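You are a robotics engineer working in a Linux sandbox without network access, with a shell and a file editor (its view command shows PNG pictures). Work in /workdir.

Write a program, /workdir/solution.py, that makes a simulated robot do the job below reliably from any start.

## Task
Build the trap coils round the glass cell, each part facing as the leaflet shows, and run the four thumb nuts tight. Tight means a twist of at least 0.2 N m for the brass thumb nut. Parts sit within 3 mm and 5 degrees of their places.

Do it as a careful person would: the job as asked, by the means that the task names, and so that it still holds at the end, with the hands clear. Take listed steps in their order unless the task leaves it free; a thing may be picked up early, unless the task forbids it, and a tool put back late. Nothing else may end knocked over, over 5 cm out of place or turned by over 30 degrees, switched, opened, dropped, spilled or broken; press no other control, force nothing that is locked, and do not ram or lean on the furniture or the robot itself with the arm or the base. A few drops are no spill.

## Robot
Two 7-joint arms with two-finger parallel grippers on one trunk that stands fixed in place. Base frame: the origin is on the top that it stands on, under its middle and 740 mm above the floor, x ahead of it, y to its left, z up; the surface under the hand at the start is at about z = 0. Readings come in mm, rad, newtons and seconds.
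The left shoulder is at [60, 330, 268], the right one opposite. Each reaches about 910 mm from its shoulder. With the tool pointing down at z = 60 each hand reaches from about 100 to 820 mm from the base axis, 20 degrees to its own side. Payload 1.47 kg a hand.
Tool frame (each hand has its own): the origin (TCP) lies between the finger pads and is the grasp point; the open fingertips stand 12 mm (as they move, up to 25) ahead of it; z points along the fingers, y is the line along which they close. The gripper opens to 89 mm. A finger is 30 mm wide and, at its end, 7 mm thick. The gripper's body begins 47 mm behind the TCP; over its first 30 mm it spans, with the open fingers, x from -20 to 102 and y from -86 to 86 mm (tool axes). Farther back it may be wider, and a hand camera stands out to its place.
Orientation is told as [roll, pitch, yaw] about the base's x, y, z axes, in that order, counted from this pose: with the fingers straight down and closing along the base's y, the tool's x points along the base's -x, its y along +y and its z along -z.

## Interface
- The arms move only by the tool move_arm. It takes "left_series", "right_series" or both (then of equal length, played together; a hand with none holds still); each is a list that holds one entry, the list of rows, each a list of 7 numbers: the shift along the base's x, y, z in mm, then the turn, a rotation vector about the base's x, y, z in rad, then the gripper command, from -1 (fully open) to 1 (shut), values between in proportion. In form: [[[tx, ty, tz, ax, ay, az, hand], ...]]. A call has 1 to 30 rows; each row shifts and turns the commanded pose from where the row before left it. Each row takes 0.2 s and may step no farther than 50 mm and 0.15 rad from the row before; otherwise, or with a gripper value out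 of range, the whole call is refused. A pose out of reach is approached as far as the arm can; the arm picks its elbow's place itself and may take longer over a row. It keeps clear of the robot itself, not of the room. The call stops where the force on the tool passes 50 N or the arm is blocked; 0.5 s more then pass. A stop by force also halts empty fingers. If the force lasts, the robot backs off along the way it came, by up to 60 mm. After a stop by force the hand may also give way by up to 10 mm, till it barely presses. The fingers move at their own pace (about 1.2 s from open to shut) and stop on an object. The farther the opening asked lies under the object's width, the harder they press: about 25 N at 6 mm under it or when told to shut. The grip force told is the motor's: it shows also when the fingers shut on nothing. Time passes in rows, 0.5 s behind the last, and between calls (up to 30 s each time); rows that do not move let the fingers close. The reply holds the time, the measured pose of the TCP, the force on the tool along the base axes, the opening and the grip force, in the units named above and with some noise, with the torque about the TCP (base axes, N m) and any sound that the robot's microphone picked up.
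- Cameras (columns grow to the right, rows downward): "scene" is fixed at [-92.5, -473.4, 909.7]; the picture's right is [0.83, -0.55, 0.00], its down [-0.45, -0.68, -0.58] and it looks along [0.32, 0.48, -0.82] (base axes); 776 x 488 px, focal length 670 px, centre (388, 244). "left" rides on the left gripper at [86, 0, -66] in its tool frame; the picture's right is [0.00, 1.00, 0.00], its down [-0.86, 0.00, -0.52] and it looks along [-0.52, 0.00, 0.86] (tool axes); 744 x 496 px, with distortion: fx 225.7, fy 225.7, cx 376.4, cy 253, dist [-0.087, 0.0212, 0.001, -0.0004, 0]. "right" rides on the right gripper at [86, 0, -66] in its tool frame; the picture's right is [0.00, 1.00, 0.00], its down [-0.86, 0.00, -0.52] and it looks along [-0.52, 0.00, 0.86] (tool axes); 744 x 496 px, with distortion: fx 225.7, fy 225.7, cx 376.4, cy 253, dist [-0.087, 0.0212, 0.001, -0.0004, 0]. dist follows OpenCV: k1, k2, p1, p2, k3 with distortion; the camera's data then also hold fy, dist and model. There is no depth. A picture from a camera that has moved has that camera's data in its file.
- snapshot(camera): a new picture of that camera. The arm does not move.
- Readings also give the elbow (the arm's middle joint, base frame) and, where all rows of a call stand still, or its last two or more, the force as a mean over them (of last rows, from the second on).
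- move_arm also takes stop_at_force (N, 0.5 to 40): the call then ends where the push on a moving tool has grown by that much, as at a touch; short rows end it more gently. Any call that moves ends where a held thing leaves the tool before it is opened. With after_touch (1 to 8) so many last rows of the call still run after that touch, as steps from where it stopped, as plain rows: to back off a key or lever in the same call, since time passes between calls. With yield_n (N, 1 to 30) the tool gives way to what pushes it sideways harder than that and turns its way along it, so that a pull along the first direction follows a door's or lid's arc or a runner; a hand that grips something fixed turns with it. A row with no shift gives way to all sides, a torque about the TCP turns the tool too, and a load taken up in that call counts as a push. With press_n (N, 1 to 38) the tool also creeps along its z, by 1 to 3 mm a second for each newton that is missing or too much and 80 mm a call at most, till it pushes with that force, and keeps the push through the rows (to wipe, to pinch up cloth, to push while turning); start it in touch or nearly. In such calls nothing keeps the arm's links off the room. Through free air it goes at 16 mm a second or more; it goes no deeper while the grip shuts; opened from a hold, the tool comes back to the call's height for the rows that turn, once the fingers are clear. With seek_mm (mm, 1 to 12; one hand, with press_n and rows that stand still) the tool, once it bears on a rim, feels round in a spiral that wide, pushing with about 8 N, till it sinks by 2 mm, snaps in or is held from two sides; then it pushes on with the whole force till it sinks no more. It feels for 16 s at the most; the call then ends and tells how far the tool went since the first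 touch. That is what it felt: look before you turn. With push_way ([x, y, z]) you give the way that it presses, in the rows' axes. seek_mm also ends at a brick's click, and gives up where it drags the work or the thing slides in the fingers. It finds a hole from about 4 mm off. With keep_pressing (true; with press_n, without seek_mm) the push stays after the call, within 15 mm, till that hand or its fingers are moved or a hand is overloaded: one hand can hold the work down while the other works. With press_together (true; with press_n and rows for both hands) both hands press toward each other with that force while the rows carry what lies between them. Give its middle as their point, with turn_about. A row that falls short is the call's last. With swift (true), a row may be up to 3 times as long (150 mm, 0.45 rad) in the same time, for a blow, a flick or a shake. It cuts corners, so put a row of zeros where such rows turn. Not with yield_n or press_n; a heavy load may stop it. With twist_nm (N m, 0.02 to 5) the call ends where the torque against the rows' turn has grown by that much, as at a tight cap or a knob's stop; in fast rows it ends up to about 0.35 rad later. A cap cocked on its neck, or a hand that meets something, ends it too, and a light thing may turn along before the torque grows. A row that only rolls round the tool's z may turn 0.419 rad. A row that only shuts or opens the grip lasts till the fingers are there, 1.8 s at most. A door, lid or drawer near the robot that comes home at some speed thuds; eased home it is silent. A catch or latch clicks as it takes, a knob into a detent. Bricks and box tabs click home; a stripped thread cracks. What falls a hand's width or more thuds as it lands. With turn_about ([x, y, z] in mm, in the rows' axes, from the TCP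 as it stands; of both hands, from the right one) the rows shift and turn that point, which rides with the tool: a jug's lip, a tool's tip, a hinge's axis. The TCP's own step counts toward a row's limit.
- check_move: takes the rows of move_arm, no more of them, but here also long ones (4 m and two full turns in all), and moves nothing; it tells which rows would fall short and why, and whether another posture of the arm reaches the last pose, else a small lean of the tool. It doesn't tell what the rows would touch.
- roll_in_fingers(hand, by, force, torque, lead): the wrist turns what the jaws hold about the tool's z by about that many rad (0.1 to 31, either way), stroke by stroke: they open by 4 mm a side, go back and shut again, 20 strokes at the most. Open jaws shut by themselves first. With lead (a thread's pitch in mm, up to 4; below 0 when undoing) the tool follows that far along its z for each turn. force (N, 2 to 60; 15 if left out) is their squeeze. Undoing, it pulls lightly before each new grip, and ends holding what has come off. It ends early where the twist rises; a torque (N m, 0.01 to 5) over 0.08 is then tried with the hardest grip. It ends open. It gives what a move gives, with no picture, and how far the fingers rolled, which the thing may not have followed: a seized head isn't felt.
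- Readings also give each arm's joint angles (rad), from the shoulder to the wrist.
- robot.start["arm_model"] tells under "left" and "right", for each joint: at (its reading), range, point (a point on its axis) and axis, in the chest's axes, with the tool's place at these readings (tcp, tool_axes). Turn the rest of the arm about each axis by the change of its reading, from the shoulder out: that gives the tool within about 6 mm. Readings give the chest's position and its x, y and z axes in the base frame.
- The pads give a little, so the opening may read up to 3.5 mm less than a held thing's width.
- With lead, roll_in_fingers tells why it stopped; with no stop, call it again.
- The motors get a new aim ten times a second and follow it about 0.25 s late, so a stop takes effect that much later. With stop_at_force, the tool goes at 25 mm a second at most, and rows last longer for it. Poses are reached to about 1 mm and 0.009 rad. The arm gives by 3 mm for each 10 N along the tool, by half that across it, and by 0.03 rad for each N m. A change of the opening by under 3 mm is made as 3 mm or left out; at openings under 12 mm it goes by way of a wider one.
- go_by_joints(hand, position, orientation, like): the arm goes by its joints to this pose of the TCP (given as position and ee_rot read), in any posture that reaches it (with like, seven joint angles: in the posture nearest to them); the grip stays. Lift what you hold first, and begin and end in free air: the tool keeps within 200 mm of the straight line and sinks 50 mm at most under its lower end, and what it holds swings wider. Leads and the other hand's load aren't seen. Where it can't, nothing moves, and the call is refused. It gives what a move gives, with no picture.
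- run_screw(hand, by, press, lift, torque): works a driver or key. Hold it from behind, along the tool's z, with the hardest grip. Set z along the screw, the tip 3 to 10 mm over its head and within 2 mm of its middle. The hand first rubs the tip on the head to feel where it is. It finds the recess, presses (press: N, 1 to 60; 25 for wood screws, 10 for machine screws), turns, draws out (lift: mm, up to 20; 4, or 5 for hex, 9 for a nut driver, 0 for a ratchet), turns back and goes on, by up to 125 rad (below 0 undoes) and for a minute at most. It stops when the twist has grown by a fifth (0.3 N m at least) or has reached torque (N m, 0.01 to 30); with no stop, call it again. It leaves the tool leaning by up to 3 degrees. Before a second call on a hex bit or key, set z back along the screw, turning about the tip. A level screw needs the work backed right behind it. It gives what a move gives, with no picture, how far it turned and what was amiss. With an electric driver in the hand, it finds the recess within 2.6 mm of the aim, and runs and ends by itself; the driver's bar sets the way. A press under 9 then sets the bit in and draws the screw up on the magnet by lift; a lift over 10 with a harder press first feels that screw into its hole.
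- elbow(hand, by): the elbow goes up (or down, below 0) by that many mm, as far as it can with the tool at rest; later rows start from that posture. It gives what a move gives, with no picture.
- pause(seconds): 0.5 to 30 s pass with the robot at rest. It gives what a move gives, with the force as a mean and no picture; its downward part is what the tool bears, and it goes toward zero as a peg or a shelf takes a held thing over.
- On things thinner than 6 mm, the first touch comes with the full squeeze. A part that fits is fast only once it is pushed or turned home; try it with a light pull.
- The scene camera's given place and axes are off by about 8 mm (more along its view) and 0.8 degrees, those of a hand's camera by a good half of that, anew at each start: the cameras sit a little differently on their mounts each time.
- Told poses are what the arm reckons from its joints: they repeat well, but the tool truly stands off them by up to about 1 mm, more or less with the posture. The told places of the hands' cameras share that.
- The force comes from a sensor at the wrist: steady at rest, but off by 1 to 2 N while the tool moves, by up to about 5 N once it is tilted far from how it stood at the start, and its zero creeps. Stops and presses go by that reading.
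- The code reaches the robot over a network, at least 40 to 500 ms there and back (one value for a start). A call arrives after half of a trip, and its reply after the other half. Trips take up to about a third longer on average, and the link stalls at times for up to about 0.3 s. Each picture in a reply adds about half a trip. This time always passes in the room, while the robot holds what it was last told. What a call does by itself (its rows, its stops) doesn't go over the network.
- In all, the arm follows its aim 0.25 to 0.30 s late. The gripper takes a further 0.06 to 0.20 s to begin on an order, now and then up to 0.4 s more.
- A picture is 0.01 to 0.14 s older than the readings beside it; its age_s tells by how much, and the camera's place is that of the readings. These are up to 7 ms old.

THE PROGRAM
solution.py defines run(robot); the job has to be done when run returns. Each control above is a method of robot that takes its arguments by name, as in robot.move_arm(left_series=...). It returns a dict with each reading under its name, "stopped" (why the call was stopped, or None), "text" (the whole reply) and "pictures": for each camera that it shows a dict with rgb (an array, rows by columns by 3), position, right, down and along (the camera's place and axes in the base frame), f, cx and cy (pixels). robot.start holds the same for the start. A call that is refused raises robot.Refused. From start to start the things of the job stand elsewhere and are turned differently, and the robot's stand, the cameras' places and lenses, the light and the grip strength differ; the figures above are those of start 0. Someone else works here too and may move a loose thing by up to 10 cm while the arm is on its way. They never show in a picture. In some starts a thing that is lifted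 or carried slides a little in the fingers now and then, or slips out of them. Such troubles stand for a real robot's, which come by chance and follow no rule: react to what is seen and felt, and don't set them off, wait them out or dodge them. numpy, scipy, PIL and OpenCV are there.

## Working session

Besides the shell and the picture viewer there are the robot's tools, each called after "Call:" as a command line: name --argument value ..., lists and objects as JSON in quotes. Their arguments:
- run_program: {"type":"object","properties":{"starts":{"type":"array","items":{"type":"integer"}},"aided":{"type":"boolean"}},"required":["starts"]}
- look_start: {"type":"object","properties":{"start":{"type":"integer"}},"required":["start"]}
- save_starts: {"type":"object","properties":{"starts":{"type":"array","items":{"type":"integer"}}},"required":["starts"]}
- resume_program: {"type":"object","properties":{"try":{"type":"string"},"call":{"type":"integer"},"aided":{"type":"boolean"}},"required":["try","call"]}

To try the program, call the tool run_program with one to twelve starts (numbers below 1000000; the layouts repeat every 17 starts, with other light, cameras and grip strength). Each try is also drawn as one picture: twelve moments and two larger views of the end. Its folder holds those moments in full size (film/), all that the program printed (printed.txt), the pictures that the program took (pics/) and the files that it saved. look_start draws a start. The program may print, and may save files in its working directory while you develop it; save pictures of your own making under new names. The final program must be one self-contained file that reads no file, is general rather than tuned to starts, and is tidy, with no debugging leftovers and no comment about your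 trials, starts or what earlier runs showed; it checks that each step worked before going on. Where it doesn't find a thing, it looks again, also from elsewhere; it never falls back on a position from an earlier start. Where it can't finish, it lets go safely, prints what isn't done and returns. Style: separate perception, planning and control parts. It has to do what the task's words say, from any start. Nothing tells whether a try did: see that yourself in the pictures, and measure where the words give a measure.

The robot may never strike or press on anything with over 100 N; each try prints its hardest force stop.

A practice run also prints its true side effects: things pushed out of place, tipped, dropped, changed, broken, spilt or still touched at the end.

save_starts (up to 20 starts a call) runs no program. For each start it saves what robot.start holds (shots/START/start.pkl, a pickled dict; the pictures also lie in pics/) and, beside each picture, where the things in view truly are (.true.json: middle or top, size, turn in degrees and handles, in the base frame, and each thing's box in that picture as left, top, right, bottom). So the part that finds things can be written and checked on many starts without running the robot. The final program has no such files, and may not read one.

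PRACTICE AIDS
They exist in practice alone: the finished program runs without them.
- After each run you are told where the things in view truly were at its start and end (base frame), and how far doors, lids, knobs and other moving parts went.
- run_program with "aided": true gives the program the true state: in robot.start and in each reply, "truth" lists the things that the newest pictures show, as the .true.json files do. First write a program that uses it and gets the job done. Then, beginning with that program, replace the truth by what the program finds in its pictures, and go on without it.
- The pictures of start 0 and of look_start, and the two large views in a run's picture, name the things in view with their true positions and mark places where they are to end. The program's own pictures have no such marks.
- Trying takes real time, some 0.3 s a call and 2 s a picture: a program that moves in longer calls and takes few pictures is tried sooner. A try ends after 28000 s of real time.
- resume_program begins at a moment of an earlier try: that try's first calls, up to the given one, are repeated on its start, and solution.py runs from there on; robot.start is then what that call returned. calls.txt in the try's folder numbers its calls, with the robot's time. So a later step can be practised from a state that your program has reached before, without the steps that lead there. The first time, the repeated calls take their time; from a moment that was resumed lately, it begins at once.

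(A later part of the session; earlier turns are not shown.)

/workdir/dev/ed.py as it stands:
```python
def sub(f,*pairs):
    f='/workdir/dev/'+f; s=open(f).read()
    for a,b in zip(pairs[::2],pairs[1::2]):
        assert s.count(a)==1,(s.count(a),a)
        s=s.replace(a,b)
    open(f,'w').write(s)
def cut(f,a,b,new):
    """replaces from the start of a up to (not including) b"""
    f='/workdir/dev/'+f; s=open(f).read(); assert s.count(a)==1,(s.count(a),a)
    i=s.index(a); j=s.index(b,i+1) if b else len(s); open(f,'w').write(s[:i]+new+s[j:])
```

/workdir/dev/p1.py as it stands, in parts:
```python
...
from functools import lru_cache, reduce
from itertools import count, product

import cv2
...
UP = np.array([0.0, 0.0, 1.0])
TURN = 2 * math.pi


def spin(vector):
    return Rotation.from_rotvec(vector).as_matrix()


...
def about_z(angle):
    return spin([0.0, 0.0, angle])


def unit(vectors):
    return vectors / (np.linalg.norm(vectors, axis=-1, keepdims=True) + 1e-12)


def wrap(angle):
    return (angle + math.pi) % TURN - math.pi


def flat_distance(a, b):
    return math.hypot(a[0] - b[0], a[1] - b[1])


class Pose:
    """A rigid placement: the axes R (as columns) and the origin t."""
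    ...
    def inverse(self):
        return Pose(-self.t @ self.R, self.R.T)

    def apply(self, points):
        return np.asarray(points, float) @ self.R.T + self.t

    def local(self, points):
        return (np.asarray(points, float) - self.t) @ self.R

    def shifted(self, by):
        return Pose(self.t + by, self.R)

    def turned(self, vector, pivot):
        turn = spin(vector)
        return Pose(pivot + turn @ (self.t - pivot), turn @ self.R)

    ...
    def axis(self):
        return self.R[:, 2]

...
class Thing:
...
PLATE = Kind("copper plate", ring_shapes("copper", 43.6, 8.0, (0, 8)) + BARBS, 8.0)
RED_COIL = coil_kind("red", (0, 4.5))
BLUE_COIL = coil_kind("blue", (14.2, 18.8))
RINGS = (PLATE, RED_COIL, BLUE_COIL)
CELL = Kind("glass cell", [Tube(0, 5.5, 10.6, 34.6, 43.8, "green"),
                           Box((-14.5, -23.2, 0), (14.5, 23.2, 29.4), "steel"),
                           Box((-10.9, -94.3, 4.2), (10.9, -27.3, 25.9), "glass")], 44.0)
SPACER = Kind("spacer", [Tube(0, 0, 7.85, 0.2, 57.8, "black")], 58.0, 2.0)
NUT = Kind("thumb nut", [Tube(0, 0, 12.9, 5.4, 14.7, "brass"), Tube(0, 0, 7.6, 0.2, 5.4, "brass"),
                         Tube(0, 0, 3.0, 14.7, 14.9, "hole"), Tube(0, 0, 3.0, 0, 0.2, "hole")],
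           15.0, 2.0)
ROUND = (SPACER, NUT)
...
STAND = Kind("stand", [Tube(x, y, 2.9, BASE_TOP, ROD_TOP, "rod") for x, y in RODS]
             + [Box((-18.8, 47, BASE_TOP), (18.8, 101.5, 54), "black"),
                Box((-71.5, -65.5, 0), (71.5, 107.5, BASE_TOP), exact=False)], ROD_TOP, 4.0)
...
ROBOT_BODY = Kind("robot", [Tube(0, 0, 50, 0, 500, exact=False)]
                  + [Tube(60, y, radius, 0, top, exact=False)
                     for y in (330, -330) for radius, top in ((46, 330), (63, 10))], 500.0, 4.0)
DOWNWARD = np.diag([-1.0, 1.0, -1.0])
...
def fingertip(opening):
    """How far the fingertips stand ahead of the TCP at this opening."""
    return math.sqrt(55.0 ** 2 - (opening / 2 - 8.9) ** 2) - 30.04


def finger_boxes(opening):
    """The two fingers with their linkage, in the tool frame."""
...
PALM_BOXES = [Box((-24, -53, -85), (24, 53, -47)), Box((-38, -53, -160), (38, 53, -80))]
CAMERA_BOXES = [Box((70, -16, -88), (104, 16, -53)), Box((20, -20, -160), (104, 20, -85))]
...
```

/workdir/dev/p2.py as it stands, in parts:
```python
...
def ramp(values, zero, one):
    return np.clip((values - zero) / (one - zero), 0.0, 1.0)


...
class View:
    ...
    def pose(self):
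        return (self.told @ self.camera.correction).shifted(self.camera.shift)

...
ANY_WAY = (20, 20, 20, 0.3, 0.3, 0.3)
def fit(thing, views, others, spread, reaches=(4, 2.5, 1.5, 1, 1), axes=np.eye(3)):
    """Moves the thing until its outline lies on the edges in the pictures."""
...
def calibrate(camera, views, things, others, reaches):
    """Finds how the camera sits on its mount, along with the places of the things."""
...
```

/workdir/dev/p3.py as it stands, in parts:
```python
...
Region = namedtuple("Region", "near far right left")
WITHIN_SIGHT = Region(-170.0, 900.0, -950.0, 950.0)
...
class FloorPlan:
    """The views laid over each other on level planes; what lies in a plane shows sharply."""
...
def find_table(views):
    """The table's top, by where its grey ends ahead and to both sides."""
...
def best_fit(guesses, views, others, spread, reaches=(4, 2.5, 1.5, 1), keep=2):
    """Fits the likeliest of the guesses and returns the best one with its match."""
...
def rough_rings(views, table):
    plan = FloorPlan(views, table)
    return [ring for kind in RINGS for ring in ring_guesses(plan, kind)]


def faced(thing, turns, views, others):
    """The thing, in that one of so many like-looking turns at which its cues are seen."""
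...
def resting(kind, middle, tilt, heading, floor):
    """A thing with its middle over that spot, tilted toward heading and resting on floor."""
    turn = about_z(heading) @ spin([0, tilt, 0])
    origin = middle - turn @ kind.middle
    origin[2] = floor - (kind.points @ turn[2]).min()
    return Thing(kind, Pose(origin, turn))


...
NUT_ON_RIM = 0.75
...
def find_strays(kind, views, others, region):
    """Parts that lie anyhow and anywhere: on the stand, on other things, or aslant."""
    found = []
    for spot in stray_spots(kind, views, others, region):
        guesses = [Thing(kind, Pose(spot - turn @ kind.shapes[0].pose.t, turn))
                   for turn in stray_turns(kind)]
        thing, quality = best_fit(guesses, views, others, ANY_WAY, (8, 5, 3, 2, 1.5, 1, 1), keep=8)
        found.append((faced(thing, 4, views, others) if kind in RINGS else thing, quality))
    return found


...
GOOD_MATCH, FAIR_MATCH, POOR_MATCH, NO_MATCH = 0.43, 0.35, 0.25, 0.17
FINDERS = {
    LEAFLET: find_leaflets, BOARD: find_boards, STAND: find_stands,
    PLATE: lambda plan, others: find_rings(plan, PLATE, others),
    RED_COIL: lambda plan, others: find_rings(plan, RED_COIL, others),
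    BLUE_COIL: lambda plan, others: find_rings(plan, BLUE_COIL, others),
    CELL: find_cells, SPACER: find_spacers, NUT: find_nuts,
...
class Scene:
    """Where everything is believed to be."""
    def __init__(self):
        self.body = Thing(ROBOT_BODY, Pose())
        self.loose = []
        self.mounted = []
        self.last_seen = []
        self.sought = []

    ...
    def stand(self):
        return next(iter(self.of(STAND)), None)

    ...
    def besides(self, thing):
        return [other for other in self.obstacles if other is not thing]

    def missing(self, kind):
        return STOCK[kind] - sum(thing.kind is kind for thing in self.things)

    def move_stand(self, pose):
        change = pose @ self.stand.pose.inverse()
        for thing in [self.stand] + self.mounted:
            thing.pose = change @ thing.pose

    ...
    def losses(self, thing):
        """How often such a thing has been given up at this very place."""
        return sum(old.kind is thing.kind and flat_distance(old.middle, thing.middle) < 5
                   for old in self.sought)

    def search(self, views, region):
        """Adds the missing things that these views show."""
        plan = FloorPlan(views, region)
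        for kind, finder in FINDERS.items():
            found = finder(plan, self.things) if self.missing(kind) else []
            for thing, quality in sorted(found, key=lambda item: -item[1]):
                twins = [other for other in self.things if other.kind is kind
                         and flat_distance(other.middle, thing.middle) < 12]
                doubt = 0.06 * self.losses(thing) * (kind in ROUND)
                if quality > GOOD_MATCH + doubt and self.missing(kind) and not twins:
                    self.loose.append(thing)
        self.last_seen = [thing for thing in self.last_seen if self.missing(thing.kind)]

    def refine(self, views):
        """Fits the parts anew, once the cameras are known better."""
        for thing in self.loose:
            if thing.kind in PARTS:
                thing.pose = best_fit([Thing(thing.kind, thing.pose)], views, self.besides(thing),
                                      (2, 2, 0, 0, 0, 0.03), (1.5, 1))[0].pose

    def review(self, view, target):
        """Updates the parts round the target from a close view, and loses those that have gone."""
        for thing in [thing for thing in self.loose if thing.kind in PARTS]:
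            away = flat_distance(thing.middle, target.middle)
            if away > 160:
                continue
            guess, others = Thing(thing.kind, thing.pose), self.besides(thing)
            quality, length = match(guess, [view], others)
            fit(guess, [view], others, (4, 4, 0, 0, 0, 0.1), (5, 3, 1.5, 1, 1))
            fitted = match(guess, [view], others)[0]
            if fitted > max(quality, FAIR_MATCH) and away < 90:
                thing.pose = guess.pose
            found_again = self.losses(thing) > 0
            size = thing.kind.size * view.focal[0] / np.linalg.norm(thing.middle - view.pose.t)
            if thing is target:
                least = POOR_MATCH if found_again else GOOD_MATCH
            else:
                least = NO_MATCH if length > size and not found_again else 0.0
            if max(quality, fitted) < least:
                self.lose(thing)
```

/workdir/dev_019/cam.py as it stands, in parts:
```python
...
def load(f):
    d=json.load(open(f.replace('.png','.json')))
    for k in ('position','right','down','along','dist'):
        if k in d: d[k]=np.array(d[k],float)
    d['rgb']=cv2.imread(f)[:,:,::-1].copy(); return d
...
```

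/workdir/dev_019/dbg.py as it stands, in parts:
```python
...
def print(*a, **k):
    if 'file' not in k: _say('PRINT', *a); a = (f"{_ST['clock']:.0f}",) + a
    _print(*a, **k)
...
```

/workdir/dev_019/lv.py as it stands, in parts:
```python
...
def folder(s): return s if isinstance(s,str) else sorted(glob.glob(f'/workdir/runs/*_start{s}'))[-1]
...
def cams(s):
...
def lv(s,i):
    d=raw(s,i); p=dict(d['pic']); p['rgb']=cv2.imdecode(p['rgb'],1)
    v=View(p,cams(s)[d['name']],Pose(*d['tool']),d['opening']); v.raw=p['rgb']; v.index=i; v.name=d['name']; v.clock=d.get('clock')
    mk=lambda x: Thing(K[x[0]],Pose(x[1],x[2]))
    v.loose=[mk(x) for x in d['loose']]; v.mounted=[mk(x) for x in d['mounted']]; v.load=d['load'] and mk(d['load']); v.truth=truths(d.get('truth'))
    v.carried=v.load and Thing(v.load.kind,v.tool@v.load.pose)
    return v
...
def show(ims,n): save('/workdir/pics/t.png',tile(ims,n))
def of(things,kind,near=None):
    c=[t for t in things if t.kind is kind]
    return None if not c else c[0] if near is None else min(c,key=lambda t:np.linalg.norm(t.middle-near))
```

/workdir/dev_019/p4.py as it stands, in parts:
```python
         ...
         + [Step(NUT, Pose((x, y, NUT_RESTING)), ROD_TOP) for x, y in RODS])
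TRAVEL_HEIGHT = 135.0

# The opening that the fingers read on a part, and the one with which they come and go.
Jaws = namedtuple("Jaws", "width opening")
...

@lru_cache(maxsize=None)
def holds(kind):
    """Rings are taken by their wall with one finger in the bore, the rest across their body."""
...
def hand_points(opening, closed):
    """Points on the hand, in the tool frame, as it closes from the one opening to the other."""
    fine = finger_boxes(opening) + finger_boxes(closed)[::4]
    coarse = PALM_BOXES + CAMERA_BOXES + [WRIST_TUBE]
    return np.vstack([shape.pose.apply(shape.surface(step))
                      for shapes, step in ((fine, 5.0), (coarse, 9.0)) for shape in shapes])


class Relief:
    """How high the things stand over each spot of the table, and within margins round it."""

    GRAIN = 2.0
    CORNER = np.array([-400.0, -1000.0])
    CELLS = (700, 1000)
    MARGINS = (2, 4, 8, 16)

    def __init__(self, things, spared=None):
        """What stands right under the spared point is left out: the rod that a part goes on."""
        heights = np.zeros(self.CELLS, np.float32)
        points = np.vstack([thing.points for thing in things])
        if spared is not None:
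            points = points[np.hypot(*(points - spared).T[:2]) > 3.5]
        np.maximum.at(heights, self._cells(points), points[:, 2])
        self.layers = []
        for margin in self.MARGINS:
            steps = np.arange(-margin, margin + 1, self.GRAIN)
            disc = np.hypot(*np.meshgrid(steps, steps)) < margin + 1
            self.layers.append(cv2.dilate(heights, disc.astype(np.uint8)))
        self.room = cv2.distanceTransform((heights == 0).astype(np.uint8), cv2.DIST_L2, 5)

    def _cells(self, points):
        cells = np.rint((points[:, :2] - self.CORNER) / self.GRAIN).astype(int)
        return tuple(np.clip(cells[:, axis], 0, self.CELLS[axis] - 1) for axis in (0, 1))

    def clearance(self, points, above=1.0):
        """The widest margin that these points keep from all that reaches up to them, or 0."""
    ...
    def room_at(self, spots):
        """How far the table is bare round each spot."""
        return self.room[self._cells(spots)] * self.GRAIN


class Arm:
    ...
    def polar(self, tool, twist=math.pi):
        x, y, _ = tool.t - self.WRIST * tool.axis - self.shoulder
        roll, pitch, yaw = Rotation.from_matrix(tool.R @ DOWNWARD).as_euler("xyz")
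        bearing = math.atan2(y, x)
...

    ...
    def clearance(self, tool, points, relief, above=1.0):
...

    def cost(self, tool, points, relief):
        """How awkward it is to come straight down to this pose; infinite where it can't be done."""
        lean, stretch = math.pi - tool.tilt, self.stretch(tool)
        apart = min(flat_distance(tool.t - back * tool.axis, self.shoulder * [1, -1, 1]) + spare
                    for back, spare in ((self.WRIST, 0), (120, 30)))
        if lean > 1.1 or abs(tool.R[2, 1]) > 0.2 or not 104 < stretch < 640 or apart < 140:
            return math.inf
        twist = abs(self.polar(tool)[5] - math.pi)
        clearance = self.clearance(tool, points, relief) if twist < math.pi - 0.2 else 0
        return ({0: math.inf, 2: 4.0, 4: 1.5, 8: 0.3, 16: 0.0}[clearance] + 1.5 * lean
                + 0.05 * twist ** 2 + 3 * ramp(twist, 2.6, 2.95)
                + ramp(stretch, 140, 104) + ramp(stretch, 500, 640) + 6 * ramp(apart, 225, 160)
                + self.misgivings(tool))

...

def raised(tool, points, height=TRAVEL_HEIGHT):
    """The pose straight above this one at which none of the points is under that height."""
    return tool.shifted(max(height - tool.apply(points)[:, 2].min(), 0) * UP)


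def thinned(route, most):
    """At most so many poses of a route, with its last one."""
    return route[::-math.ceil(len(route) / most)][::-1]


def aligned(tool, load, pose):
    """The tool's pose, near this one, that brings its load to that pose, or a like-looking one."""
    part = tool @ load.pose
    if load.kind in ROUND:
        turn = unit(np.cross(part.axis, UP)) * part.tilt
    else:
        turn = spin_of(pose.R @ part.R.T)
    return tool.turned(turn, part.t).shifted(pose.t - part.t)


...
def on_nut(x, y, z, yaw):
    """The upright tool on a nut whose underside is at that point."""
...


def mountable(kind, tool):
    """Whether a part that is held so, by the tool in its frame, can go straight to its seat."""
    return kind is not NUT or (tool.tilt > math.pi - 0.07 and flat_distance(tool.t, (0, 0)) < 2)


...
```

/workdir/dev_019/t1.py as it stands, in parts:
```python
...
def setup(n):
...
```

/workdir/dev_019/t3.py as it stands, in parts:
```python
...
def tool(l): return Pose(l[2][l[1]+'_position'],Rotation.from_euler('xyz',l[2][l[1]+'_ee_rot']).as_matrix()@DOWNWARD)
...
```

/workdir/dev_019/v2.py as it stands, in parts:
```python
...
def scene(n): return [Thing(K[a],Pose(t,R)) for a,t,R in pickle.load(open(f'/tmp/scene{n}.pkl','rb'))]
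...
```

```bash
cd /workdir; cat > /tmp/a.py <<'E'
exec(open('/workdir/dev/lv.py').read())
import re
# in-hand error (after refit = next view's load) vs truth, in tool frame, and seat error
for s in (34,36,38,39,40,42,44,47,48,49):
    L=open(folder(s)+'/log.txt').read().split('\n'); out=[]
    for i,l in enumerate(L):
        if 'INSERT' in l and ('spacer' in l or 'nut' in l):
            n=int(re.search(r'view (\d+)',L[i-3]).group(1)); d=np.array(re.search(r'd\[(.*?)\]',L[i-2]).group(1).split(),float)
            v=lv(s,n); c=v.carried; t=of(v.truth,c.kind,c.middle); st=of(v.truth,STAND); sb=of(v.loose,STAND)
            if t is None: continue
            e0=(t.middle-c.middle)@v.tool.R; e=e0-d
            es=(st.pose.t-sb.pose.t)@v.tool.R if st else np.zeros(3)
            k=0; z=None
            for m in L[i+1:]:
                if 'settle' in m: k+=1
                elif 'lower' in m: z=z if z is not None else float(re.search(r'p\[.*?([-\d.]+)\s*\]',m).group(1))-float(l.split()[-1])
                elif 'ODD' not in m: break
            out.append(f"{c.kind.name[0]}{v.name[0]}{k} fit{d[0]:+.1f} e({e[0]:+.1f},{e[1]:+.1f},{e[2]:+.1f}) st({es[0]:+.1f},{es[1]:+.1f}) z{z:+.1f}")
    print(s,' | '.join(out))
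E
python3 /tmp/a.py
```

```text
34 sr1 fit-0.4 e(+1.5,-2.1,+0.6) st(+1.7,-2.2) z-5.5 | sr1 fit-0.2 e(-2.2,+0.9,-0.2) st(-2.8,+0.4) z-6.1 | sr1 fit+0.4 e(-2.3,-2.0,+0.4) st(-2.3,-1.8) z-6.7 | sr1 fit-0.1 e(-2.5,+0.3,-1.2) st(-2.9,+0.4) z-6.3 | tl1 fit-0.4 e(-1.1,+2.2,-0.1) st(-2.3,+1.8) z-2.1 | tr1 fit-0.3 e(-0.9,-2.0,-0.3) st(-1.1,-2.7) z-2.6 | tl1 fit+0.1 e(-2.1,+1.9,-0.1) st(-2.3,+1.8) z-2.5 | tr1 fit-0.8 e(-1.2,-1.6,+0.6) st(-1.8,-2.3) z-2.5
36 sr1 fit+0.2 e(+0.4,+1.5,-0.1) st(-0.4,+1.0) z-5.8 | sr1 fit+0.2 e(-1.1,+0.6,-0.0) st(-0.9,+0.7) z-5.9 | sr1 fit-0.6 e(-0.5,-0.0,+0.2) st(-1.1,+0.2) z-5.8 | sr1 fit+0.2 e(+0.1,+1.3,-0.2) st(-0.6,+0.9) z-6.1 | tr1 fit-0.1 e(-0.1,+1.0,+0.1) st(-0.4,+1.1) z-2.2 | tr1 fit-0.4 e(+0.4,+0.7,-0.4) st(-0.1,+1.2) z-2.4 | tr1 fit+0.4 e(+0.7,+1.4,-0.4) st(-0.4,+1.1) z-2.6 | tr1 fit-0.4 e(-0.1,+0.7,-0.5) st(-0.1,+1.2) z-2.5
38 sr1 fit-0.3 e(+0.9,-1.4,-0.2) st(+0.9,-1.2) z-6.0 | sr1 fit-0.5 e(+1.8,-0.8,-0.1) st(+1.4,-0.5) z-6.0 | sr1 fit+0.2 e(+0.6,+0.1,+0.4) st(+1.5,-0.1) z-5.8 | sr1 fit-0.6 e(+1.2,-0.7,+0.1) st(+1.4,-0.5) z-6.4 | tl1 fit-0.3 e(-0.5,-0.2,+0.4) st(-2.2,-0.4) z-2.4 | tr1 fit-0.6 e(+0.4,-1.2,-0.2) st(+0.2,-0.7) z-2.6 | tr1 fit+0.4 e(+0.6,-1.2,-0.1) st(+1.1,-1.2) z-2.1 | tr1 fit-0.7 e(+0.8,-0.3,+0.1) st(+0.8,-1.5) z-2.5
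39 sr1 fit-0.6 e(+2.8,+1.1,-0.7) st(+2.3,+0.5) z-6.8 | sr1 fit-0.4 e(+2.2,+2.2,-0.7) st(+1.7,+1.6) z-1.9 | sr1 fit+0.1 e(-0.2,+2.5,-0.2) st(+0.7,+2.2) z-6.3 | sr4 fit+0.2 e(+3.0,+0.1,-1.4) st(+2.2,+0.5) z-0.7 | tr1 fit-0.8 e(+1.1,+2.2,-0.4) st(+0.7,+2.3) z-3.2 | tr1 fit-0.9 e(+1.8,+1.8,-0.6) st(+1.2,+2.1) z-2.8
40 sr1 fit-0.8 e(+2.1,-0.3,-0.5) st(+1.3,-0.2) z-1.8 | sr1 fit-0.5 e(+2.0,+1.0,-0.2) st(+1.3,+0.5) z-1.8 | sr1 fit-0.3 e(+0.9,+1.3,-0.1) st(+1.2,+0.8) z-6.3 | sl1 fit+0.1 e(-1.2,-0.2,-0.7) st(-1.4,-0.2) z-6.6 | tr1 fit-0.1 e(+1.8,-0.4,-0.1) st(+1.4,-0.2) z-2.6 | tr1 fit-0.2 e(+1.4,+0.1,+0.3) st(+1.4,-0.2) z-2.2 | tr1 fit-1.1 e(+1.4,+0.3,-0.1) st(+1.4,-0.2) z-2.7 | tr1 fit-0.1 e(+0.9,-0.2,+0.3) st(+1.3,-0.6) z-2.2
42 sr1 fit-0.3 e(+0.6,+2.5,-0.5) st(+0.3,+1.7) z-1.9 | sr1 fit+0.0 e(-1.4,+2.4,-0.0) st(-2.1,+2.1) z-1.4 | sr5 fit-0.9 e(-1.2,+2.0,-1.0) st(-2.6,+1.5) z-1.3 | sr1 fit+0.1 e(-1.2,+2.8,-0.2) st(-1.5,+2.7) z-5.7 | tr1 fit-0.8 e(+0.9,+3.0,-0.6) st(+0.6,+1.4) z-3.2 | tr4 fit-0.5 e(+1.7,+2.0,+0.3) st(+0.6,+1.4) z-0.8 | tl1 fit-0.3 e(+2.6,-0.8,-0.5) st(+1.2,-0.9) z-2.3 | tl2 fit-0.6 e(+1.9,-0.6,+0.0) st(+1.3,-0.9) z-1.1
44 sr1 fit-0.4 e(-1.2,+1.2,-0.0) st(-1.2,+0.6) z-6.1 | sr1 fit+0.1 e(-1.4,+1.4,-0.2) st(-1.3,+0.3) z-6.1 | sl1 fit-0.3 e(+2.1,+0.7,-0.3) st(+1.2,+0.7) z-6.0 | sr1 fit-1.0 e(+2.4,-1.3,-0.9) st(+1.2,-0.3) z-6.2 | tr1 fit-0.0 e(-0.8,+2.0,-0.6) st(-1.2,+0.7) z-2.6 | tr1 fit-0.8 e(+0.1,+1.7,+0.2) st(-1.0,+1.0) z-2.5 | tr1 fit+0.3 e(-0.9,+1.3,+0.4) st(-0.7,+1.5) z-2.2
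47 sr1 fit-0.2 e(+0.8,+1.3,-0.2) st(+1.5,+1.3) z-6.2 | sl1 fit-0.3 e(+1.2,-1.0,+0.4) st(+0.9,-1.8) z-6.4 | sl1 fit-0.2 e(+0.7,-1.7,-0.5) st(+0.9,-1.8) z-6.0 | sr1 fit-0.2 e(+0.8,-1.2,-0.6) st(+0.4,-2.0) z-5.9 | tl1 fit-0.4 e(+0.3,-1.1,-0.1) st(-0.2,-2.0) z-3.0 | tr1 fit-1.0 e(+1.5,-0.5,+0.0) st(+1.9,-0.7) z-2.3 | tr1 fit-0.6 e(+2.7,-0.6,+0.2) st(+1.9,-0.6) z-2.7 | tl1 fit-0.3 e(-1.0,-1.3,-0.6) st(-0.6,-1.9) z-2.4
48 sr1 fit-0.5 e(-0.4,+1.1,-0.6) st(-0.8,+0.3) z-5.9 | sr1 fit-0.7 e(-0.2,+0.3,-0.1) st(-0.8,-0.1) z-5.9 | sl1 fit-2.7 e(+1.7,-0.3,-2.9) st(-0.7,-0.1) z-3.9 | sl1 fit-0.5 e(-0.6,+1.8,-1.1) st(-0.5,+0.3) z-1.8
49 sr1 fit-0.7 e(+1.3,-0.8,-0.6) st(+1.1,-1.5) z-6.0 | sl1 fit-0.0 e(+0.9,+0.6,-3.0) st(-1.8,-0.3) z-1.7 | sl4 fit+0.4 e(-0.3,+1.1,-0.1) st(-1.8,-0.2) z-0.9 | sr1 fit-0.2 e(-0.1,-1.2,+0.0) st(-1.2,-1.3) z-6.2 | sl16 fit-1.0 e(+2.6,+0.3,-2.6) st(-1.5,+0.3) z-0.6 | sl1 fit-1.2 e(+0.9,+0.2,-1.7) st(-1.8,+0.4) z-3.1 | tl4 fit-0.9 e(+2.3,+0.1,-1.3) st(-1.3,+1.2) z-0.6 | tr1 fit-0.6 e(-0.0,-1.8,-0.4) st(-0.8,-1.6) z-2.6 | tl4 fit-1.3 e(+1.8,+1.0,-0.9) st(-1.7,+0.5) z-0.8
```

```bash
cd /workdir; grep GAUGE runs/019_start49/log.txt; cat > /tmp/a.py <<'E'
exec(open('/workdir/dev/lv.py').read())
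import re
for s in (49,42,48):
    L=open(folder(s)+'/log.txt').read().split('\n'); out=[]
    for i,l in enumerate(L):
        if 'INSERT' in l and ('spacer' in l or 'nut' in l):
            n=int(re.search(r'view (\d+)',L[i-3]).group(1))
            v=lv(s,n); c=v.carried; t=of(v.truth,c.kind,c.middle); st=of(v.truth,STAND); sb=of(v.loose,STAND)
            R=about_z(math.atan2(v.tool.R[1,0],v.tool.R[0,0]))
            a=Thing(c.kind,c.pose); fit(a,[v],[],(2,.3,.1,.003,.003,.03),(2.5,1.5,1,1),v.tool.R)
            b=Thing(c.kind,c.pose); fit(b,[v],[],(5,1,5,.003,.003,.03),(2.5,1.5,1,1,1),v.tool.R)
            f=Thing(STAND,sb.pose); fit(f,[v],v.mounted+[a],(10,10,0,0,0,.1),(2.5,1.5,1,1))
            g=Thing(STAND,sb.pose); fit(g,[v],v.mounted+[a],(10,10,10,0,0,.1),(2.5,1.5,1,1))
            print(s,n,c.kind.name[:3],v.name[0],'lean%.0f'%(180-math.degrees(v.tool.tilt)),'true-tight',((t.middle-a.middle)@R).round(1),'free-tight',((b.middle-a.middle)@R).round(1),'| stand true',((st.pose.t-sb.pose.t)@R).round(1)[:2],'free',((f.pose.t-sb.pose.t)@R).round(1)[:2],'freez',((g.pose.t-sb.pose.t)@R).round(1))
E
python3 /tmp/a.py
```

```text
  198.5 c89 GAUGE right [ 3.26 -0.85  3.89] [-2.03  0.79  3.57] shift [0. 0. 0.] offset [ 1.57 -0.59  0.  ] stand [219.12 172.52   0.  ] 0.8696114787546907
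  231.1 c103 GAUGE left [ 0.65  1.3  -7.66] [0.53 0.9  4.  ] shift [ 1.5   1.61 -0.  ] offset [ 0.96  0.75 -0.  ] stand [219.12 172.52   0.  ] 0.8696114787546907
49 46 spa r lean0 true-tight [1.3 0.8 0.6] free-tight [-0.3  0.  -0.3] | stand true [1.1 1.5] free [-0.4  0.2] freez [-0.4  0.2 -0.3]
49 49 spa l lean15 true-tight [ 1.7 -0.6  2.7] free-tight [0.6 0.  0.6] | stand true [-1.9  0.3] free [-0.1  0.3] freez [-0.1  0.3  0.3]
49 52 spa l lean15 true-tight [ 1.  -1.   1.3] free-tight [1.5 0.  1.7] | stand true [-1.8  0.2] free [-0.2  0.5] freez [-0.2  0.5  0.4]
49 55 spa r lean1 true-tight [-0.1  1.2  0. ] free-tight [-0. -0. -0.] | stand true [-1.2  1.3] free [-0.2 -0.5] freez [-0.1 -0.5 -1.1]
49 58 spa l lean30 true-tight [ 3.6 -0.2  0.9] free-tight [0.8 0.1 0.6] | stand true [-1.8 -0.3] free [-0.7  0.2] freez [-0.4  0.2  1. ]
49 61 spa l lean0 true-tight [ 0.2 -0.3  0.6] free-tight [-1.5 -0.  -2.6] | stand true [-1.8 -0.4] free [-0.3  0.4] freez [-0.2  0.4  0.5]
49 70 thu l lean0 true-tight [ 2.3 -0.1  1.3] free-tight [ 2.1 -0.   2.4] | stand true [-1.3 -1.2] free [-0.6 -0.5] freez [-0.1 -0.4  0.6]
49 79 thu r lean0 true-tight [-0.   1.8  0.4] free-tight [-0.1  0.  -0.1] | stand true [-0.8  1.6] free [-0.8 -0.2] freez [-0.8  0.  -0.6]
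49 87 thu l lean1 true-tight [ 1.8 -1.   0.9] free-tight [ 1.2 -0.1  1.3] | stand true [-1.7 -0.5] free [-0.4  0.2] freez [-0.3 -0.1  1.1]
42 39 spa r lean0 true-tight [ 0.6 -2.5  0.5] free-tight [0.1 0.1 0.1] | stand true [ 0.3 -1.7] free [0.3 1.3] freez [ 0.3  1.3 -0.8]
42 42 spa r lean0 true-tight [-1.4 -2.4  0. ] free-tight [-0.2  0.  -0.3] | stand true [-2.1 -2.1] free [-0.5  0.5] freez [-0.7  0.6 -0.7]
42 45 spa r lean0 true-tight [-2.3 -1.9 -0.6] free-tight [-0.9 -0.  -1.4] | stand true [-2.6 -1.5] free [-0.3  0.5] freez [-0.5  0.5 -0.4]
42 48 spa r lean0 true-tight [-1.2 -2.7  0.2] free-tight [0.2 0.1 0.2] | stand true [-1.5 -2.7] free [-0.1  0.3] freez [-0.2  0.4 -0.6]
42 57 thu r lean1 true-tight [ 0.9 -3.   0.6] free-tight [0.3 0.1 0.3] | stand true [ 0.6 -1.4] free [0.3 0.7] freez [0.5 0.5 0.4]
42 60 thu r lean0 true-tight [ 1.7 -2.  -0.3] free-tight [0.5 0.1 0.5] | stand true [ 0.6 -1.4] free [0.1 0.2] freez [0.2 0.2 0.4]
42 65 thu l lean0 true-tight [2.6 0.8 0.5] free-tight [-0.1  0.  -0.1] | stand true [1.2 0.9] free [0.1 0.2] freez [ 0.2  0.4 -0.3]
42 70 thu l lean0 true-tight [ 1.9  0.6 -0. ] free-tight [ 0.4 -0.1  0.4] | stand true [1.3 0.9] free [ 0.5 -0. ] freez [ 1.6 -0.8  1.5]
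48 36 spa r lean0 true-tight [-0.5 -1.1  0.6] free-tight [-0.3 -0.  -0.4] | stand true [-0.8 -0.3] free [-0.2 -0.1] freez [-0.2 -0.1 -1.2]
48 39 spa r lean1 true-tight [-0.2 -0.3  0.1] free-tight [-0.3 -0.  -0.4] | stand true [-0.8  0.1] free [-0.   0.1] freez [-0.2  0.2 -0.9]
48 45 spa l lean15 true-tight [-0.7  0.1  0.6] free-tight [-1.4 -0.2 -2.1] | stand true [-0.8  0.1] free [1.  0.4] freez [2.7 0.9 1.3]
48 48 spa l lean45 true-tight [-1.2 -1.2  0.4] free-tight [ 0.1 -0.4  0.9] | stand true [-0.7 -0.3] free [ 0.6 -0.4] freez [ 0.6 -0.3 -1.5]
```

```bash
cd /workdir; cat > /tmp/a.py <<'E'
exec(open('/workdir/dev/ed.py').read())
# ---- p3
sub('p3.py','''        thing, quality = best_fit(guesses, views, others, ANY_WAY, (8, 5, 3, 2, 1.5, 1, 1), keep=8)
        found.append((faced(thing, 4, views, others) if kind in RINGS else thing, quality))
''','''        thing, quality = best_fit(guesses, views, others, ANY_WAY, (8, 5, 3, 2, 1.5, 1, 1), keep=8)
        thing.pose = thing.pose.shifted(max(-thing.points[:, 2].min(), 0) * UP)
        found.append((faced(thing, 4, views, others) if kind in RINGS else thing, quality - 0.07))
''','''        self.body = Thing(ROBOT_BODY, Pose())
''','''        self.table = WITHIN_SIGHT
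        self.body = Thing(ROBOT_BODY, Pose())
''','''    def move_stand(self, pose):''','''    def on_stand(self, thing):
        """Whether a loose part lies on the stand, or partly so."""
        base = STAND.shapes[-1]
        return (np.abs((self.stand.pose @ base.pose).local(thing.points)) < base.half)[:, :2].all(1).any()

    def move_stand(self, pose):''','''                least = POOR_MATCH if found_again else GOOD_MATCH
''','''                least = POOR_MATCH if found_again else FAIR_MATCH if thing.kind is CELL else GOOD_MATCH
''')
cut('p3.py','    def search(self, views, region):','    def refine(','''    def round_about(self, spot, within):
        """The part of the table that lies round a spot."""
        x, y = np.clip(spot[:2], self.table[::2], self.table[1::2])
        return Region(max(x - within, self.table.near), min(x + within, self.table.far),
                      max(y - within, self.table.right), min(y + within, self.table.left))

    def search(self, views, region):
        """Adds the missing things that these views show. One that was lost may lie anyhow."""
        plan = FloorPlan(views, region)
        for kind in [kind for kind in FINDERS if self.missing(kind)]:
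            found = FINDERS[kind](plan, self.things)
            if any(lost.kind is kind for lost in self.last_seen):
                found += find_strays(kind, views, self.things, region)
            for thing, quality in sorted(found, key=lambda item: -item[1]):
                twins = [other for other in self.things if other.kind is kind
                         and np.linalg.norm(other.middle - thing.middle) < max(12, kind.size / 2)]
                doubt = 0.06 * self.losses(thing) * (kind in ROUND)
                if quality > GOOD_MATCH + doubt and self.missing(kind) and not twins:
                    self.loose.append(thing)
        self.last_seen = [thing for thing in self.last_seen if self.missing(thing.kind)]

''')
# ---- p4
cut('p4.py','# The opening that the fingers read on a part','@lru_cache(maxsize=None)\ndef hand_points','''QUARTER = TURN / 4

# The opening that the fingers read on a part, and the one with which they come and go.
Jaws = namedtuple("Jaws", "width opening")
JAWS = {PLATE: Jaws(30.5, 41.0), RED_COIL: Jaws(30.7, 41.0), BLUE_COIL: Jaws(30.7, 41.0),
        CELL: Jaws(30.0, 42.0), SPACER: Jaws(15.2, 27.0), NUT: Jaws(25.2, 37.0)}
KNOB_JAWS = Jaws(21.0, 32.0)

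# The tilts about its y axis at which a part stays on the table, each with how often it then
# has to be laid down anew before it stands upright.
RESTS = {CELL: {0.0: 0, QUARTER: 1, -QUARTER: 1}, SPACER: {0.0: 0, QUARTER: 1, -QUARTER: 1},
         NUT: {0.0: 0, NUT_ON_RIM: 1, -NUT_ON_RIM: 1, QUARTER: 1, -QUARTER: 1, math.pi: 2},
         **{kind: {0.0: 0} for kind in RINGS}}

# A way to hold a part: the tool's pose in the part's frame, and how awkward that is.
Hold = namedtuple("Hold", "tool jaws cost")
# A way to move a part: the tool's poses for taking it and for letting it go, and the part's
# pose on the table, or None if it goes to its seat.
Move = namedtuple("Move", "arm thing hold pick put rest")


def pads_on(jaws, spot, heading, lean, aside=0.0, depth=0.0):
    """The tool's pose with that spot between the pads, so far aside and behind the fingertips."""
    turn = about_z(heading) @ spin([0, lean, 0]) @ DOWNWARD
    return Pose(spot - turn @ [aside, 0, fingertip(jaws.width) - depth], turn)


def ring_holds(kind):
    """Holds on a ring's wall, between the ears, with one finger in the bore."""
    sides = (QUARTER, -QUARTER, 0.0 if kind is PLATE else math.pi)
    tips = {0.0: 1.6, 0.17: 4.2, 0.35: 3.5} if kind is PLATE else {0.0: 2.5, 0.17: 11.0}
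    leans = sorted({way * lean for way in (1, -1) for lean in tips})
    return [Hold(pads_on(JAWS[kind], about_z(side + aside) @ [27, 0, tips[abs(lean)]],
                         side + aside + way, lean),
                 JAWS[kind], 12 * abs(lean) + 40 * aside ** 2)
            for side, aside, way, lean
            in product(sides, (0.0, 0.15, -0.15, 0.27, -0.27), (QUARTER, -QUARTER), leans)]


def cross_holds(kind, jaws, spot, headings, steepest, asides, depths, cost=0.0):
    """Holds across a part at that spot, but for those in which the hand would meet the part."""
    boxes = finger_boxes(jaws.opening) + PALM_BOXES + CAMERA_BOXES
    found = []
    for heading, lean, aside, depth in product(headings, np.radians(range(-steepest, steepest + 1, 15)),
                                               asides, depths):
        tool = pads_on(jaws, np.array(spot), heading, lean, aside, depth)
        points = tool.local(kind.points)
        if not any((np.abs(points - box.pose.t) < box.half + 1).all(axis=1).any() for box in boxes):
            found.append(Hold(tool, jaws, cost + 3 * min(abs(lean), 0.8) + 0.1 * abs(aside)
                              + 0.2 * (depths[0] - depth)))
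    return found


@lru_cache(maxsize=None)
def holds(kind):
    if kind in RINGS:
        return ring_holds(kind)
    if kind is CELL:
        block = cross_holds(CELL, JAWS[CELL], (0, 0, 19), (QUARTER, -QUARTER), 60, (0,), (9, 7, 5))
        return block + cross_holds(CELL, KNOB_JAWS, CELL.shapes[0].pose.t, np.arange(12) * TURN / 12,
                                   90, (0, 6, -6, 11, -11), (6, 4), cost=4.0)
    height, steepest = (45, 90) if kind is SPACER else (10.5, 180)
    return cross_holds(kind, JAWS[kind], (0, 0, height), (0,), steepest,
                       (0, 4, -4, 8, -8, 11, -11), (7, 5.5, 4))


def faces(kind, pose):
    """The poses of a part that can't be told from this one."""
    if kind not in ROUND:
        return [pose]
    if math.sin(pose.tilt) > 0.05:
        pose = Pose(pose.t, about_z(math.atan2(pose.axis[1], pose.axis[0])) @ spin([0, pose.tilt, 0]))
    ends = [pose]
    if kind is SPACER and pose.tilt > 1:
        ends.append(pose @ Pose().turned([0, math.pi, 0], kind.middle))
    return [end @ Pose(R=about_z(k * TURN / 24)) for end in ends for k in range(24)]


''')
sub('p4.py','TRAVEL_HEIGHT = 135.0\n\nQUARTER','TRAVEL_HEIGHT = 135.0\nQUARTER')
cut('p4.py','    def __init__(self, things, spared=None):','        self.layers = []','''    WALL, NEIGHBOURS = 1000.0, 260.0

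    def __init__(self, scene, without=None, spared=None):
        """What stands right under the spared point is left out: the rod that a part goes on."""
        heights = np.zeros(self.CELLS, np.float32)
        points = np.vstack([thing.points for thing in scene.besides(without)])
        if spared is not None:
            points = points[np.hypot(*(points - spared).T[:2]) > 3.5]
        np.maximum.at(heights, self._cells(points), points[:, 2])
        x, y = [self.CORNER[axis] + self.GRAIN * np.arange(self.CELLS[axis]) for axis in (0, 1)]
        beyond = np.maximum(scene.table.right - y, y - scene.table.left)
        heights[:, beyond > 120] = self.NEIGHBOURS
        heights[x > scene.table.far - 8] = self.WALL
''')
sub('p4.py','''    MARGINS = (2, 4, 8, 16)

    WALL''','''    MARGINS = (2, 4, 8, 16)
    WALL''',
'''        self.room = cv2.distanceTransform((heights == 0).astype(np.uint8), cv2.DIST_L2, 5)
''','''        bare = (heights == 0) & (beyond < -70)
        self.room = cv2.distanceTransform(bare.astype(np.uint8), cv2.DIST_L2, 5)
''',
'''        lean, stretch = math.pi - tool.tilt, self.stretch(tool)
        apart = min(flat_distance(tool.t - back * tool.axis, self.shoulder * [1, -1, 1]) + spare
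                    for back, spare in ((self.WRIST, 0), (120, 30)))
        if lean > 1.1 or abs(tool.R[2, 1]) > 0.2 or not 104 < stretch < 640 or apart < 140:
            return math.inf
''','''        lean, roll = math.pi - tool.tilt, abs(tool.R[2, 1])
        if lean > 1.1 or roll > 0.6:
            return math.inf
        stretch = self.stretch(tool)
        apart = min(flat_distance(tool.t - back * tool.axis, self.shoulder * [1, -1, 1]) + spare
                    for back, spare in ((self.WRIST, 0), (120, 30)))
        if not 104 < stretch < 640 or apart < 140:
            return math.inf
''','''16: 0.0}[clearance] + 1.5 * lean
''','''16: 0.0}[clearance] + 1.5 * lean + 10 * roll
''')
cut('p4.py','def raised(','def thinned(','''def raised(tool, points, height=TRAVEL_HEIGHT, way=UP):
    """The pose above this one, along way, at which none of the points is under that height."""
    return tool.shifted(max(height - (tool.apply(points) @ way).min(), 0) * way)


def way_in(thing, pick):
    """The line along which the fingers come: a ring's axis, or the steepest one along the pads."""
    return thing.pose.axis if thing.kind in RINGS else unit(UP - pick.R[2, 1] * pick.R[:, 1])


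def hovering(thing, pick, points):
    """The pose on that line at which the hand is just clear of the part."""
    way = way_in(thing, pick)
    return raised(pick, points, (thing.points @ way).max() + 3, way)


''')
cut('p4.py','''    if load.kind in ROUND:
        turn = unit(np.cross(part.axis, UP))''','    else:','''    if load.kind in ROUND:
        turn = unit(np.cross(part.axis, pose.axis)) * (pose.inverse() @ part).tilt
''')
cut('p4.py','def mountable(',None,'''def mountable(kind, hold):
    """Whether a part that is held so can go straight to its seat."""
    axial = hold.tool.tilt > math.pi - 0.07 and flat_distance(hold.tool.t, (0, 0)) < 2
    return hold.jaws == JAWS[kind] and (kind is not NUT or axial)


class Planner:
    """Chooses how to take a part and where to put it.

    A part goes to its seat if it can. If not, it is laid on a bare spot, as nearly upright as
    may be, to be taken anew.
    """

    RELAY_COST, REST_COST = 4.0, 12.0

    def __init__(self, arms, scene, kind):
        self.arms, self.scene, self.kind = arms, scene, kind

    @staticmethod
    def ranked(arm, hold, poses, relief):
        """The tool's poses on a part in one of these poses, with their costs, best first."""
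        tools = [pose @ hold.tool for pose in poses]
        costs = [arm.cost(tool, closing(hold.jaws), relief) for tool in tools]
        return [(costs[k], tools[k]) for k in np.argsort(costs) if costs[k] < math.inf]

    def bare_spots(self, near, relief):
        """Spots on the bare table, not far from this point, on which to lay the part."""
        x, y = np.meshgrid(np.arange(150, 480, 15.0), np.arange(-450, 451, 15.0))
        spots = np.stack([x, y, 0 * x], -1).reshape(-1, 3)
        room = relief.room_at(spots) - np.hypot(*self.kind.points.T[:2]).max()
        spans = np.array([np.hypot(*(spots - arm.shoulder).T[:2]) for arm in self.arms])
        cost = (np.hypot(*(spots - near).T[:2]) / 300 + 4 * ramp(room, 70, 10)
                + 2 * ramp(spans.min(axis=0), 270, 190))
        cost[(room < 10) | (spans.min(axis=0) < 190)] = math.inf
        chosen = []
        while len(chosen) < 6 and cost.min() < math.inf:
            chosen.append(spots[cost.argmin()])
            cost[np.linalg.norm(spots - chosen[-1], axis=1) < 70] = math.inf
        return chosen

    def relays(self, arm, hold, tilt, spots, relief, most_drop):
        """Ways to leave the part so tilted on one of the spots: cost, tool's pose and part's pose.

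        Where the fingers reach the table first, the part drops the rest of the way.
        """
        rest = resting(self.kind, np.zeros(3), tilt, 0, 0).pose
        drop = max(1.1 - (rest @ hold.tool).apply(closing(hold.jaws))[:, 2].min(), 0)
        found = []
        for rank, spot in enumerate(spots if drop <= most_drop else []):
            poses = [Pose(spot + drop * UP, about_z(k * TURN / 12)) @ rest for k in range(12)]
            found += [(cost + 0.3 * rank + drop, put, (put @ hold.tool.inverse()).shifted(-drop * UP))
                      for cost, put in self.ranked(arm, hold, poses, relief)]
        return found

    def best_relay(self, arm, hold, near):
        """The tool's pose and the part's for getting rid of a part that is held so, or None."""
        relief = Relief(self.scene)
        spots = self.bare_spots(near, relief)
        ways = [(cost + self.REST_COST * more, put, rest) for tilt, more in RESTS[self.kind].items()
                for cost, put, rest in self.relays(arm, hold, tilt, spots, relief, 25.0)]
        return min(ways, key=first)[1:] if ways else None

    def moves(self, thing, seat, seat_relief):
        """The moves of one part, as lazy series of what each costs at least, ending in the move."""
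        relief = Relief(self.scene, without=thing)
        spots, poses = self.bare_spots(thing.middle, relief), faces(self.kind, thing.pose)

        @lru_cache(maxsize=None)
        def best_pick(arm, hold):
            points = closing(hold.jaws)
            return next(((cost, pick) for cost, pick in self.ranked(arm, hold, poses, relief)
                         if arm.clearance(hovering(thing, pick, points), points, relief)), None)

        def weigh(arm, hold, tilt, cost):
            yield cost, None
            if best_pick(arm, hold) is None:
                return
            pick_cost, pick = best_pick(arm, hold)
            yield cost + pick_cost, None
            if tilt is None:
                puts = [(*put, None) for put in self.ranked(arm, hold, faces(self.kind, seat), seat_relief)]
            else:
                puts = self.relays(arm, hold, tilt, spots, relief, 4.0)
            if puts:
                put_cost, put, rest = min(puts, key=first)
                yield cost + pick_cost + put_cost, Move(arm, thing, hold, pick, put, rest)

        for arm, hold in product(self.arms, holds(self.kind)):
            if thing.pose.tilt < 0.1 and mountable(self.kind, hold):
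                yield weigh(arm, hold, None, hold.cost)
            for tilt, more in RESTS[self.kind].items():
                yield weigh(arm, hold, tilt, hold.cost + self.RELAY_COST + self.REST_COST * more)

    def best_move(self, things, seat):
        """The best way to take one of these parts toward the seat, or None."""
        seat_relief = Relief(self.scene, spared=seat.t)
        series = [costs for thing in things for costs in self.moves(thing, seat, seat_relief)]
        return next((move for _, move in heapq.merge(*series, key=first) if move), None)

    def best_reach(self, nut):
        """The arm and the upright pose with which to work on a nut that is on its rod."""
        relief, hold = Relief(self.scene, nut, nut.pose.t), Hold(on_nut(0, 0, 0, 0), JAWS[NUT], 0)
        ways = [(cost + 0.5 * (arm.polar(pose)[5] - math.pi) ** 2, arm, pose) for arm in self.arms
                for cost, pose in self.ranked(arm, hold, faces(NUT, nut.pose), relief)]
        return min(ways, key=first)[1:] if ways else None
''')
sub('p4.py','''class Relief:''','''def closing(jaws):
    return hand_points(jaws.opening, jaws.width)


class Relief:''')
sub('p1.py','from itertools import count, product\n','from itertools import product\nfrom operator import itemgetter\n','TURN = 2 * math.pi\n','TURN = 2 * math.pi\n')
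s=open('/workdir/dev/p4.py').read().replace('key=first','key=itemgetter(0)'); open('/workdir/dev/p4.py','w').write(s)
E
python3 /tmp/a.py; grep -n "count(" dev/p*.py; cat > dev/t1b.py <<'E'
import sys
exec(open('/workdir/dev/t1.py').read().split("if __name__")[0])
for n in [int(a) for a in sys.argv[1:]]:
    t0=time.time(); L,TT,cams,V=setup(n); S=[v for v in V if v.tag=='survey']
    sc=Scene(); sc.table=find_table(S); G=rough_rings(S,sc.table)
    for a,c in cams.items():
        th=[Thing(g.kind,g.pose) for g in G]
        calibrate(c,[v for v in S if v.arm==a],th,[],(6,4,3,2,1.5,1,1))
    sc.search(S,sc.table); bad=[]
    for t in TT:
        c=[o for o in sc.loose if o.kind is t.kind]; o=min(c,key=lambda o:np.linalg.norm(o.middle-t.middle)) if c else None
        if o is None: bad.append(f'NO {t.kind.name}'); continue
        d=np.linalg.norm(o.middle-t.middle); a=math.degrees(o.pose.tilt)-t.tilt if t.kind in ROUND else math.degrees(wrap(o.pose.yaw-t.pose.yaw))
        if d>4 or abs(a)>4: bad.append(f'{t.kind.name} {d:.0f}mm {a:.0f}d')
    print(n,np.round(sc.table),'rings',len(G),bad,round(time.time()-t0))
    pickle.dump([(t.kind.name,t.pose.t,t.pose.R) for t in sc.loose],open(f'/tmp/scene{n}.pkl','wb')); pickle.dump(tuple(sc.table),open(f'/tmp/table{n}.pkl','wb'))
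E
cd dev; (OMP_NUM_THREADS=1 python3 t1b.py 0 1 2 3 4 5 6 7 > /tmp/a.txt 2>&1 & OMP_NUM_THREADS=1 python3 t1b.py 8 9 10 11 12 13 14 16 > /tmp/b.txt 2>&1; wait); cat /tmp/a.txt /tmp/b.txt
```

```text
0 [ -78.  722. -522.  698.] rings 4 [] 10
1 [ -86.  714. -422.  802.] rings 4 [] 9
2 [ -74.  726. -634.  598.] rings 4 [] 9
3 [ -66.  734. -830.  398.] rings 4 [] 11
4 [ -70.  730. -522.  698.] rings 4 [] 10
5 [ -74.  726. -730.  558.] rings 4 ['thumb nut 3mm -10d'] 11
6 [ -78.  722. -518.  698.] rings 4 ['leaflet 4mm 0d'] 10
7 [-118.  682. -470.  738.] rings 4 [] 9
8 [ -70.  730. -730.  502.] rings 4 ['leaflet 4mm 0d'] 10
9 [ -74.  726. -526.  706.] rings 4 [] 9
10 [ -78.  722. -626.  598.] rings 4 ['leaflet 4mm 0d'] 9
11 [ -82.  718. -526.  686.] rings 4 [] 9
12 [ -70.  730. -522.  698.] rings 4 ['thumb nut 2mm -7d'] 13
13 [ -70.  730. -522.  706.] rings 4 [] 12
14 [ -74.  726. -722.  550.] rings 4 ['leaflet 4mm -1d'] 10
16 [-174.  626. -574.  650.] rings 4 [] 11
```

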